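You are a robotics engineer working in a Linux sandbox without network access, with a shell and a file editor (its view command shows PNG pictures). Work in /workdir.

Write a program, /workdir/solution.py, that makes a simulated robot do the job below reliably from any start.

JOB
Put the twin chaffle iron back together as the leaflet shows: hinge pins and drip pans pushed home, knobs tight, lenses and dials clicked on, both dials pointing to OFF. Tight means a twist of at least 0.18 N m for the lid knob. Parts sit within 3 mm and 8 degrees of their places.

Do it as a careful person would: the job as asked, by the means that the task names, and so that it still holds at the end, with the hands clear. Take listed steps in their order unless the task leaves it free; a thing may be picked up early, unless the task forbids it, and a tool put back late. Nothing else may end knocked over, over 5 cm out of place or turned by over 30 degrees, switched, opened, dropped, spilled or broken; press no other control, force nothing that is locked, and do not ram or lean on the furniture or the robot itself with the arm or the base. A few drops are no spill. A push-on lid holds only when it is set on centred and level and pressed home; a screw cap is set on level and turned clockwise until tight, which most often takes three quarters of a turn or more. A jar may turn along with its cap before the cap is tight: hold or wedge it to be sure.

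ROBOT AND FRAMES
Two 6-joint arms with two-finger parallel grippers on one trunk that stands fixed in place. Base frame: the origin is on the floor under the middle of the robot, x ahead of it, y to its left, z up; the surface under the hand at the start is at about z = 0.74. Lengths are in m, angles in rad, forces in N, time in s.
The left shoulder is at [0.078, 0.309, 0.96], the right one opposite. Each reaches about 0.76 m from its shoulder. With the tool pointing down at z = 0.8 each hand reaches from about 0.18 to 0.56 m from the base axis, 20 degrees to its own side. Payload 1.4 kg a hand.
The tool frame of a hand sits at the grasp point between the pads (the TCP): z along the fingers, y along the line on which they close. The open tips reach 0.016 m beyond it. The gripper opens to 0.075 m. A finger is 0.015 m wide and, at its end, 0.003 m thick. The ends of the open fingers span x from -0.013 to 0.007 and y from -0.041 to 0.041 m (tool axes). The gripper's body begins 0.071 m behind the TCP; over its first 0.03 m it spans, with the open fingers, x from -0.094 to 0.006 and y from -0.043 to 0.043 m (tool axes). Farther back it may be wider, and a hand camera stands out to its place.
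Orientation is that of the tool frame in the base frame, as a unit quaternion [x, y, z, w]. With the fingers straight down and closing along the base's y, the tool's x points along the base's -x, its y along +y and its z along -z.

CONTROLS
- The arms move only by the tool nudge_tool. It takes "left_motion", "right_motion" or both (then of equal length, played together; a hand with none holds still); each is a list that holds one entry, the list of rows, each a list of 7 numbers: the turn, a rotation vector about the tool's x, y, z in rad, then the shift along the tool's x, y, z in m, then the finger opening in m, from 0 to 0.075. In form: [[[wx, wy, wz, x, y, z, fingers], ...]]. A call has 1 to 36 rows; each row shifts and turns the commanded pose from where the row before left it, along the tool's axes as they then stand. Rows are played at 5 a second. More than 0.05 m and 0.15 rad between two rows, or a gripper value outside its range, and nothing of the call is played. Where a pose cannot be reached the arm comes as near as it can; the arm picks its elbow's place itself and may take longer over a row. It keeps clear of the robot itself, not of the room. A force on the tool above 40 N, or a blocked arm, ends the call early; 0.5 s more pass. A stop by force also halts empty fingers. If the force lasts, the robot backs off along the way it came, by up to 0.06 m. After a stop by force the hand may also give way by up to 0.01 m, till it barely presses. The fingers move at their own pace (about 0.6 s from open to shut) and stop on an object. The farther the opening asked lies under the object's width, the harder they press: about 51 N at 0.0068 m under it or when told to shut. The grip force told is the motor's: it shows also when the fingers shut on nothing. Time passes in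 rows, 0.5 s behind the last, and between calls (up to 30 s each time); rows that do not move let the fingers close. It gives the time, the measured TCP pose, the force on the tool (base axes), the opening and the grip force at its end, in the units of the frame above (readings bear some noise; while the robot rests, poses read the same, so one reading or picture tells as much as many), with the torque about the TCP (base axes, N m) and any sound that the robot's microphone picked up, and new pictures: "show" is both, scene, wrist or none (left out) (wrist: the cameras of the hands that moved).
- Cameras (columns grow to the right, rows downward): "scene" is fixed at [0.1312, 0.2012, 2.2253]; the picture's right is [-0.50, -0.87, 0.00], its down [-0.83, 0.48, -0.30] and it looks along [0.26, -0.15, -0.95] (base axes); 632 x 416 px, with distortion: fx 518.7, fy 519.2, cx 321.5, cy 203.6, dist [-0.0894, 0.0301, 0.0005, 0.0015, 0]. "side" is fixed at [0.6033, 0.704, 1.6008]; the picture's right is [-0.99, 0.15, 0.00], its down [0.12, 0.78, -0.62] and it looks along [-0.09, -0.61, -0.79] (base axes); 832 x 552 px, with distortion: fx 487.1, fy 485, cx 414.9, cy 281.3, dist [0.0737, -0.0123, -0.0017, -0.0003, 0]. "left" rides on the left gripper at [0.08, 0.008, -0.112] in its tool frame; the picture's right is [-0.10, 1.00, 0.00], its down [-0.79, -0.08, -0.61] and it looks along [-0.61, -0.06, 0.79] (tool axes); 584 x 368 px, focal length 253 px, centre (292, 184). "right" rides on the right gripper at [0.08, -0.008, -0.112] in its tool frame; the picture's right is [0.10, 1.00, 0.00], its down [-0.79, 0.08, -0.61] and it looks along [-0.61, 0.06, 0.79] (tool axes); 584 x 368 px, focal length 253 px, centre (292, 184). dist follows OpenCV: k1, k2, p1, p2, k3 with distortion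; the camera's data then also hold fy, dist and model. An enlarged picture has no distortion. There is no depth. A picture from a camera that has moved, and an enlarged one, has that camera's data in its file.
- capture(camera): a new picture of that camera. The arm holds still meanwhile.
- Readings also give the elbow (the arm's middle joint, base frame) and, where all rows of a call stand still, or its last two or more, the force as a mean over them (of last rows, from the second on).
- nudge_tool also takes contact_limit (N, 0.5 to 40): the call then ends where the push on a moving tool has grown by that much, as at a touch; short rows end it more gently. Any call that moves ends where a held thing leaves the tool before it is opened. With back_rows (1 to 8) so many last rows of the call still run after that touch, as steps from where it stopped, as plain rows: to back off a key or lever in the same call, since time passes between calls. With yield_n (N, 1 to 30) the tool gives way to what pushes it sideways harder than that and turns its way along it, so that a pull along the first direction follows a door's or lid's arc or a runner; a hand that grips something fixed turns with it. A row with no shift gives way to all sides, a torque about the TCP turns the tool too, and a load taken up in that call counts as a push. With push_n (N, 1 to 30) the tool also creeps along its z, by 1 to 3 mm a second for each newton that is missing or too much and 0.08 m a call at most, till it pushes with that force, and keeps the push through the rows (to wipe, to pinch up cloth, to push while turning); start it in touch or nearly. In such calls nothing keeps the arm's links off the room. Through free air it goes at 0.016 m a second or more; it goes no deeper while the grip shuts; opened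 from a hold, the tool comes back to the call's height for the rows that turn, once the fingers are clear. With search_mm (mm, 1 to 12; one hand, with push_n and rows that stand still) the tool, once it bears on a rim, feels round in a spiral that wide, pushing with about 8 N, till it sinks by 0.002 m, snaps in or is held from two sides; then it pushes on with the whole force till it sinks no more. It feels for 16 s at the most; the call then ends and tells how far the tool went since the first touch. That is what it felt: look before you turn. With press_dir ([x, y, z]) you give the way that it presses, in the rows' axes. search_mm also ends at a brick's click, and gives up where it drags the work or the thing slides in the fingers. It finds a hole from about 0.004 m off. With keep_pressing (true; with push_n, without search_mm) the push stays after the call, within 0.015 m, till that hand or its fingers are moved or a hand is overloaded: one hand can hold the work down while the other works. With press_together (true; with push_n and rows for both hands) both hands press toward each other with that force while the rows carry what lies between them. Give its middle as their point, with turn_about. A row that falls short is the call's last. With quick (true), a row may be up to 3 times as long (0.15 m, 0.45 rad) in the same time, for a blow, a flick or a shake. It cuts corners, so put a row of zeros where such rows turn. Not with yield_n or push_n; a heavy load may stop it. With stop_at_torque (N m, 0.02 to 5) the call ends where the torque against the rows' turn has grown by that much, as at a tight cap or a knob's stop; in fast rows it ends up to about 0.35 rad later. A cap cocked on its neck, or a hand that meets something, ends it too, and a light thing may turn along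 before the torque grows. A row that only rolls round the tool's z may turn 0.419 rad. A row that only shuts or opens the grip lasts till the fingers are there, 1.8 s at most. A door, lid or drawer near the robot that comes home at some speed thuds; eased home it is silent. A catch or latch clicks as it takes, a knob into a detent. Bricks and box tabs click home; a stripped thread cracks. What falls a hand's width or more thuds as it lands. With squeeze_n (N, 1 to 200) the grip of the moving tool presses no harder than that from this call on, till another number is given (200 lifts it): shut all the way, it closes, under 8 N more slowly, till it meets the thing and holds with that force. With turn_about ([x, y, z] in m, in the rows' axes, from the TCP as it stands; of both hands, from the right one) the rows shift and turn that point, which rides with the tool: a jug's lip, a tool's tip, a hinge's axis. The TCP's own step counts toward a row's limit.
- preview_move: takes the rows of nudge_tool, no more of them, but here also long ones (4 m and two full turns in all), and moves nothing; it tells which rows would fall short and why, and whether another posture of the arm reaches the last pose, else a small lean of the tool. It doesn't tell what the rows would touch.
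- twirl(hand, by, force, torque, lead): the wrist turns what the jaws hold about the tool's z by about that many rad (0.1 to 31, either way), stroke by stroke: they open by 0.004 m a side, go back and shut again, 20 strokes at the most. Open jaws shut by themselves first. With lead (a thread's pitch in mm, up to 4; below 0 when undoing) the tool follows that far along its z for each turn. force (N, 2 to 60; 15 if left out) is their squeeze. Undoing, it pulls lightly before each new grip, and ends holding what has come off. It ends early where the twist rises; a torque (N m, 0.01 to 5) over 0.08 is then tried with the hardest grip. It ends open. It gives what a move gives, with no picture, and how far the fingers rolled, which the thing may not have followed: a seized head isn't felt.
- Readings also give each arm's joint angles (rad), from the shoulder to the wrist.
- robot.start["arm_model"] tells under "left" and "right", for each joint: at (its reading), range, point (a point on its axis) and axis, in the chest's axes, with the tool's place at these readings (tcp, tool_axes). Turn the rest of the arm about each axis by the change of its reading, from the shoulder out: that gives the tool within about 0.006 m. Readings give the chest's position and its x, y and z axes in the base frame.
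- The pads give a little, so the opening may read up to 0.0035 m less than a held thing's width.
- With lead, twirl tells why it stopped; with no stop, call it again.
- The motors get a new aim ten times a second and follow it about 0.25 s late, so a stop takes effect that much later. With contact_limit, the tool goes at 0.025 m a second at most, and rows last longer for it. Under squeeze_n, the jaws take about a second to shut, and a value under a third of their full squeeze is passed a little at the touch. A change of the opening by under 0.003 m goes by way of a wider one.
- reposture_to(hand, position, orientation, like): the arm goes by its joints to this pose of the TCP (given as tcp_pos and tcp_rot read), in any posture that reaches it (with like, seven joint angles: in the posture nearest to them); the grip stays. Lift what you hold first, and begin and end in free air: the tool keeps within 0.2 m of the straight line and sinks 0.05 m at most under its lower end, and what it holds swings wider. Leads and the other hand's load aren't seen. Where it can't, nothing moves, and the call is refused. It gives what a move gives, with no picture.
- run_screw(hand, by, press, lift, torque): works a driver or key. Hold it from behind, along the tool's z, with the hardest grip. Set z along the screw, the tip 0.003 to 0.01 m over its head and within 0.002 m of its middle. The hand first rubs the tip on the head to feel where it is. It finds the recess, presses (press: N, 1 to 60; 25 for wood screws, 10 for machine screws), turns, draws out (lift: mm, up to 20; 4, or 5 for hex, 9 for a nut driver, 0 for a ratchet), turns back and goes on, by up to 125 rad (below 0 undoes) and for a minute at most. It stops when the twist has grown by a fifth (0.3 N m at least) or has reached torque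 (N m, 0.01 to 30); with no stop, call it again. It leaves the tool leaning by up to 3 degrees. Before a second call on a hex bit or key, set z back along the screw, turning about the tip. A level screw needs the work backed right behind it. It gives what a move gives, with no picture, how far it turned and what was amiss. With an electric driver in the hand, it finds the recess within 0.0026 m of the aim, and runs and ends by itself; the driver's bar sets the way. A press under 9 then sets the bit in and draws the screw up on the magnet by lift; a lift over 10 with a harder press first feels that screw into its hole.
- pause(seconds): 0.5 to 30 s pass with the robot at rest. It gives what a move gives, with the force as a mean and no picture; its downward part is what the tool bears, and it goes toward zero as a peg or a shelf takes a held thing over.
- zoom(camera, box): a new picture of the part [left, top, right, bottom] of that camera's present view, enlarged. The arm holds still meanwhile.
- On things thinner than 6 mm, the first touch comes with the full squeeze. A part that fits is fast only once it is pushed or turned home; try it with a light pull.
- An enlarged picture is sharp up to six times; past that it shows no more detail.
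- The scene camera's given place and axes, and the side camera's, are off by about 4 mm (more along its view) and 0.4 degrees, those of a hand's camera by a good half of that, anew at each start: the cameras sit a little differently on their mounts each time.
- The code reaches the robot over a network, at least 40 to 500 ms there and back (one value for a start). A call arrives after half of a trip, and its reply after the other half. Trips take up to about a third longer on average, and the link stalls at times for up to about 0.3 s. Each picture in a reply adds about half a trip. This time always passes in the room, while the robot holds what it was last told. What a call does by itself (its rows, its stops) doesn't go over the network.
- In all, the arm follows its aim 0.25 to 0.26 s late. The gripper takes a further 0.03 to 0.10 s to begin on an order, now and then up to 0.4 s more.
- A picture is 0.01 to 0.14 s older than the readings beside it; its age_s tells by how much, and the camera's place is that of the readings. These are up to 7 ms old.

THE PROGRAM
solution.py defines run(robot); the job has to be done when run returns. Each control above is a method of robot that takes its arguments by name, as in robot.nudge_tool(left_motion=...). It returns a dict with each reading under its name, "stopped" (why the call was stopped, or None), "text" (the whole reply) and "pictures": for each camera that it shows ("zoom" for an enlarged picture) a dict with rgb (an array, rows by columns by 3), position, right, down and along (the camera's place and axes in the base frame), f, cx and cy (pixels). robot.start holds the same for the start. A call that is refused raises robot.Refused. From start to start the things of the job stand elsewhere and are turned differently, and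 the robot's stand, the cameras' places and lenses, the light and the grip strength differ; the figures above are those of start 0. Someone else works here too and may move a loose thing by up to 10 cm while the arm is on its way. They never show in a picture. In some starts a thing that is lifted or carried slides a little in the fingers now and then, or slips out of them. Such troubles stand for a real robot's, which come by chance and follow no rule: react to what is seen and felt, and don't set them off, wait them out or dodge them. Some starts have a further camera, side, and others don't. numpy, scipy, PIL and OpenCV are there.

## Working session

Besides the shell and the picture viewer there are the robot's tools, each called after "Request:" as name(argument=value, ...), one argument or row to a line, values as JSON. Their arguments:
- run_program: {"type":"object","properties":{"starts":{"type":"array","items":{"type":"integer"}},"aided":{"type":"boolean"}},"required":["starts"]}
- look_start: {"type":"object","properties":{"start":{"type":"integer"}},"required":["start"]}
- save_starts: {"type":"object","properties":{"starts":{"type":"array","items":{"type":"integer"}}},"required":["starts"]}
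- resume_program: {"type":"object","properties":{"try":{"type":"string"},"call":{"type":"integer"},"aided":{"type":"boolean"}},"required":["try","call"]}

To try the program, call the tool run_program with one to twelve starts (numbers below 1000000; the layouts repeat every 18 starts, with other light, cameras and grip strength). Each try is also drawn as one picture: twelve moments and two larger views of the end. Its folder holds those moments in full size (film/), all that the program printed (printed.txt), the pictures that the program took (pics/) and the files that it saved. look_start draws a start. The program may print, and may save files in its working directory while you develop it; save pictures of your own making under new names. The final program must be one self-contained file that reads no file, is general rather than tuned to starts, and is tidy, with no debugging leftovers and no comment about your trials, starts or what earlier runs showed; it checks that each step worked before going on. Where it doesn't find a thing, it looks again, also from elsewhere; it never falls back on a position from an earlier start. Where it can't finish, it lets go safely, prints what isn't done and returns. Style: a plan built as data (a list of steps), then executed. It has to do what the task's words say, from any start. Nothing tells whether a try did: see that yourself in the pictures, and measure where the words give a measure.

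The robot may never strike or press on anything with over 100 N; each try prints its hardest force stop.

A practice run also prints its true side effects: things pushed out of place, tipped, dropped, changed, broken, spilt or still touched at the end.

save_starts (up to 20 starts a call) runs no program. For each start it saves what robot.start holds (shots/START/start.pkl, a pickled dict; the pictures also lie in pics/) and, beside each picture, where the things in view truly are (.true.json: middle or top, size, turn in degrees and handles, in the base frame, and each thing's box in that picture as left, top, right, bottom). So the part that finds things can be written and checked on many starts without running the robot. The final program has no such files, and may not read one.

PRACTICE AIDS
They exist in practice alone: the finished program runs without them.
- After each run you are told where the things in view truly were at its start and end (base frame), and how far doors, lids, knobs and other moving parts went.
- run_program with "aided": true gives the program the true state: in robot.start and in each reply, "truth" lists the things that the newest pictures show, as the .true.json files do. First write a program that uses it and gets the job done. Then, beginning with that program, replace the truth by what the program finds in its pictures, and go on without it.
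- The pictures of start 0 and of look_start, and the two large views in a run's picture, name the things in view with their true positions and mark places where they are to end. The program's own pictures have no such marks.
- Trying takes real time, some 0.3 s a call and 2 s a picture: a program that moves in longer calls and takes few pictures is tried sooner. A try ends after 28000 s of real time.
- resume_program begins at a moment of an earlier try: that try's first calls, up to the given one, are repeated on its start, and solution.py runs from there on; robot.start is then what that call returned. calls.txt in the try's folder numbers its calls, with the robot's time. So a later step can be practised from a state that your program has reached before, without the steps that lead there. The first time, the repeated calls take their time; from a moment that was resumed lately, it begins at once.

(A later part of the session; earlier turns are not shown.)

```bash
cd /workdir; cat dev/chk.py | head -8; python3 dev/chk.py <<'E'
336 534 -20 -90;r 547 54 -129;l 531 -94 -90;u 557 54 -89;d 561 54 -89;p 623 63 -90;n 446 -94 -90;r 547 -94 28;l 530 54 -90;u 560 -94 -90;d 563 -93 -90;p 624 -103 90;n 446 54 -90;k 550 -94 129;a 452 100 -92;e 452 8 87
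338 547 -173 4;r 621 -154 -153;l 621 -173 4;u 620 -146 3;d 472 -150 5;p 459 -89 3;n 479 -266 4;r 473 -163 87;l 474 -183 4;u 472 -154 4;d 620 -141 4;p 624 -78 -176;n 627 -256 4;k 621 -156 102;a 433 -262 4;e 524 -257 40
340 519 15 -92;r 536 88 -11;l 518 89 -92;u 547 87 -91;d 550 87 -91;p 611 95 -90;n 428 -55 -92;r 531 -60 -180;l 511 -59 -91;u 542 -59 -92;d 544 -59 -91;p 605 -70 88;n 433 91 -92;k 537 87 60;a 440 138 -94;e 438 46 122
341 558 -234 -89;r 569 -159 -19;l 556 -308 -88;u 584 -308 -88;d 584 -160 -89;p 650 -315 91;n 471 -310 -89;r 572 -307 -120;l 552 -161 -90;u 582 -159 -90;d 587 -308 -88;p 645 -149 -88;n 468 -163 -89;k 572 -159 -91;a 478 -356 -90;e 475 -208 164
342 475 -146 -90;r 490 -71 -144;l 471 -219 -90;u 500 -219 -91;d 503 -72 -89;p 566 -63 -90;n 388 -219 -90;r 491 -219 25;l 471 -72 -90;u 499 -72 -89;d 503 -219 -90;p 566 -228 90;n 387 -71 -90;k 490 -219 101;a 394 -266 -91;e 393 -174 -88
343 596 -64 -86;r 617 -137 178;l 587 8 -86;u 615 12 -86;d 618 11 -85;p 679 25 -86;n 503 4 -86;r 604 10 134;l 599 -139 -85;u 625 -135 -87;d 630 -135 -85;p 692 -140 94;n 514 -144 -86;k 605 11 87;a 524 -190 -83;e 512 -43 26
344 523 -80 -93;r 534 -154 161;l 516 -154 -92;u 544 -156 -93;d 555 -7 -93;p 617 -2 -94;n 431 -148 -93;r 541 -7 169;l 524 -6 -92;u 552 -7 -93;d 547 -155 -93;p 609 -168 87;n 439 -2 -93;k 534 -155 25;a 435 -196 -95;e 440 -104 173
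345 579 24 0;r 505 39 94;l 654 20 -1;u 505 48 0;d 505 52 0;p 496 115 0;n 504 -64 0;r 653 38 42;l 505 19 -1;u 652 49 -3;d 652 51 -1;p 662 114 180;n 652 -65 0;k 505 38 -94;a 458 -57 -2;e 606 -58 16
346 564 -49 175;r 489 -57 -159;l 638 -50 175;u 488 -67 176;d 636 -82 176;p 474 -132 -6;n 647 33 175;r 636 -70 123;l 490 -38 175;u 636 -77 175;d 488 -70 176;p 640 -145 175;n 497 45 175;k 637 -67 159;a 451 43 175;e 599 31 -54
347 521 -117 -88;r 533 -42 -84;l 521 -191 -87;u 549 -190 -88;d 547 -42 -88;p 608 -31 -88;n 436 -194 -88;r 539 -190 -92;l 514 -43 -88;u 543 -41 -89;d 552 -189 -87;p 614 -196 92;n 430 -45 -88;k 533 -41 172;a 444 -240 -90;e 440 -148 34
E
cmp solution.py runs/051_start347/solution.py && echo same
```

```text
import math,sys
S={'r':(74,14),'l':(74,-4.2),'u':(74,24),'d':(74,27.5),'p':(83,90),'n':(74,-88),'k':(74,14),'a':(120,-82),'e':(28,-82)}
N=dict(r='ring',l='lower',u='upper',d='lid',p='pin',n='pan',k='knob',a='dial',e='lens')
for line in sys.stdin:
    if not line.strip(): continue
    head,*items=line.split(';'); s,bx,by,yaw=map(float,head.split())
    P=[(i.split()[0],*map(float,i.split()[1:])) for i in items]
    def errs(a):
336 [(1.6, 'upper', 74.1, 25.6), (1.6, 'knob', 74.1, 15.6), (1.4, 'ring', 74.1, 12.6)] worst turn 2.0
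338 [(1.8, 'knob', 74.9, 12.5), (1.6, 'upper', 74.5, 22.5), (1.4, 'lower', -73.5, -5.5)] worst turn 1.0
340 [(1.9, 'upper', 73.1, 25.7), (1.9, 'knob', -72.6, 15.3), (1.7, 'upper', -73.0, 25.3)] worst turn 2.0
341 [(1.7, 'ring', 73.3, 12.5), (1.7, 'knob', -74.7, 15.6), (1.6, 'upper', -74.5, 25.6)] worst turn 1.0
342 [(2.0, 'ring', 73.1, 15.7), (1.6, 'ring', -74.9, 15.3), (1.5, 'pan', 72.7, -87.3)] worst turn 1.0
343 [(1.8, 'lower', 75.0, -2.8), (1.7, 'lower', -72.5, -3.4), (1.4, 'ring', 74.4, 15.3)] worst turn 3.0
344 [(1.3, 'pan', 72.7, -88.3), (1.3, 'lower', -74.0, -2.9), (1.2, 'upper', 74.8, 24.9)] worst turn 2.0
345 [(1.7, 'upper', 72.9, 25.3), (1.1, 'lower', 75.0, -3.7), (1.1, 'lower', -74.0, -5.3)] worst turn 3.0
346 [(2.2, 'pan', -76.2, -88.4), (1.9, 'upper', -74.0, 22.1), (1.9, 'knob', -74.2, 12.1)] worst turn 1.0
347 [(1.7, 'knob', -75.5, 14.9), (1.5, 'pan', -75.4, -88.2), (1.4, 'upper', -75.1, 24.9)] worst turn 2.0
same
```

View /workdir/runs/051_start345/film.png

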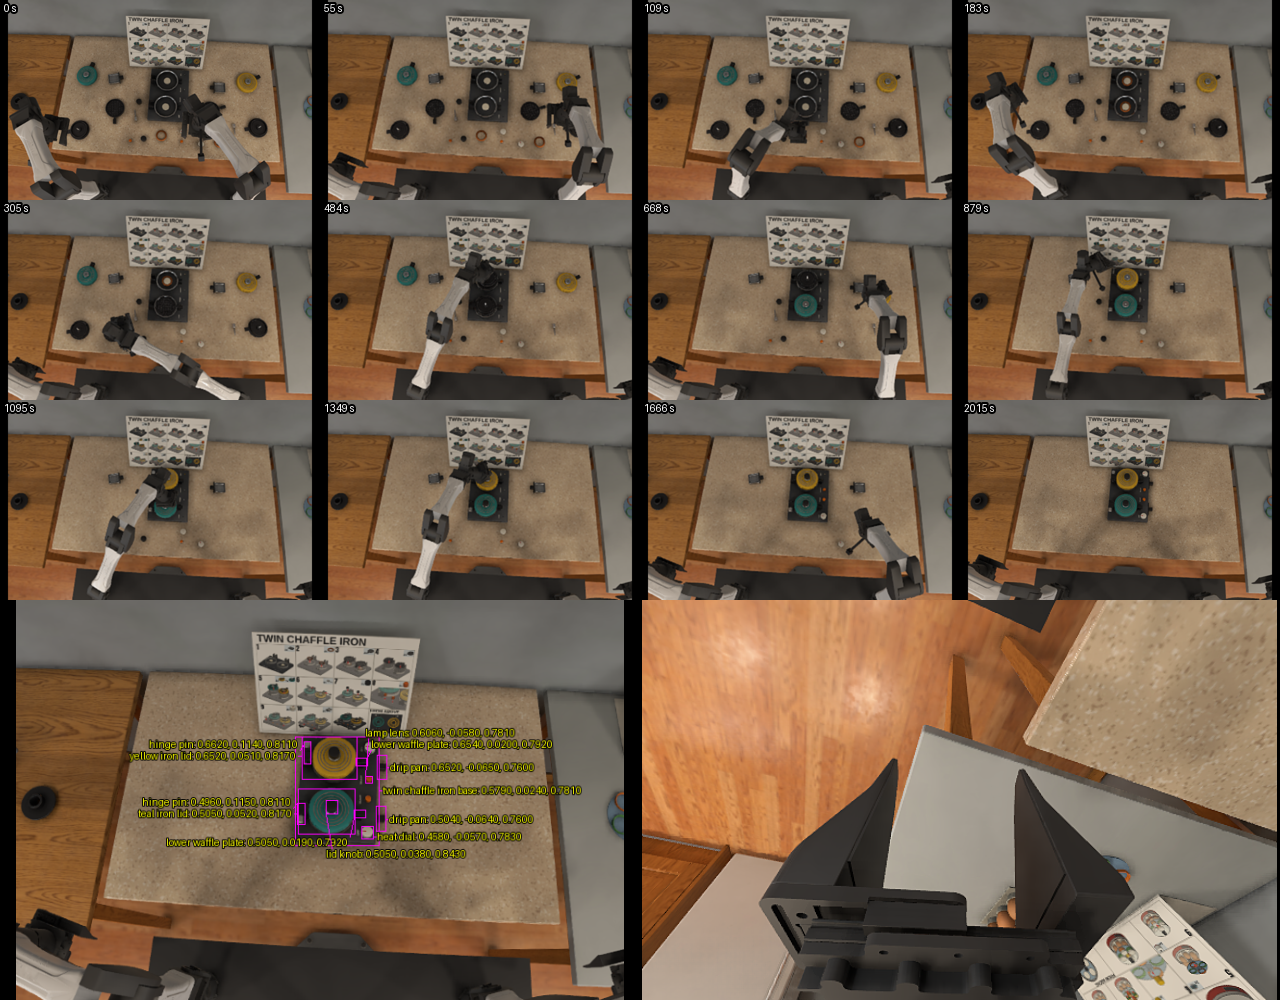

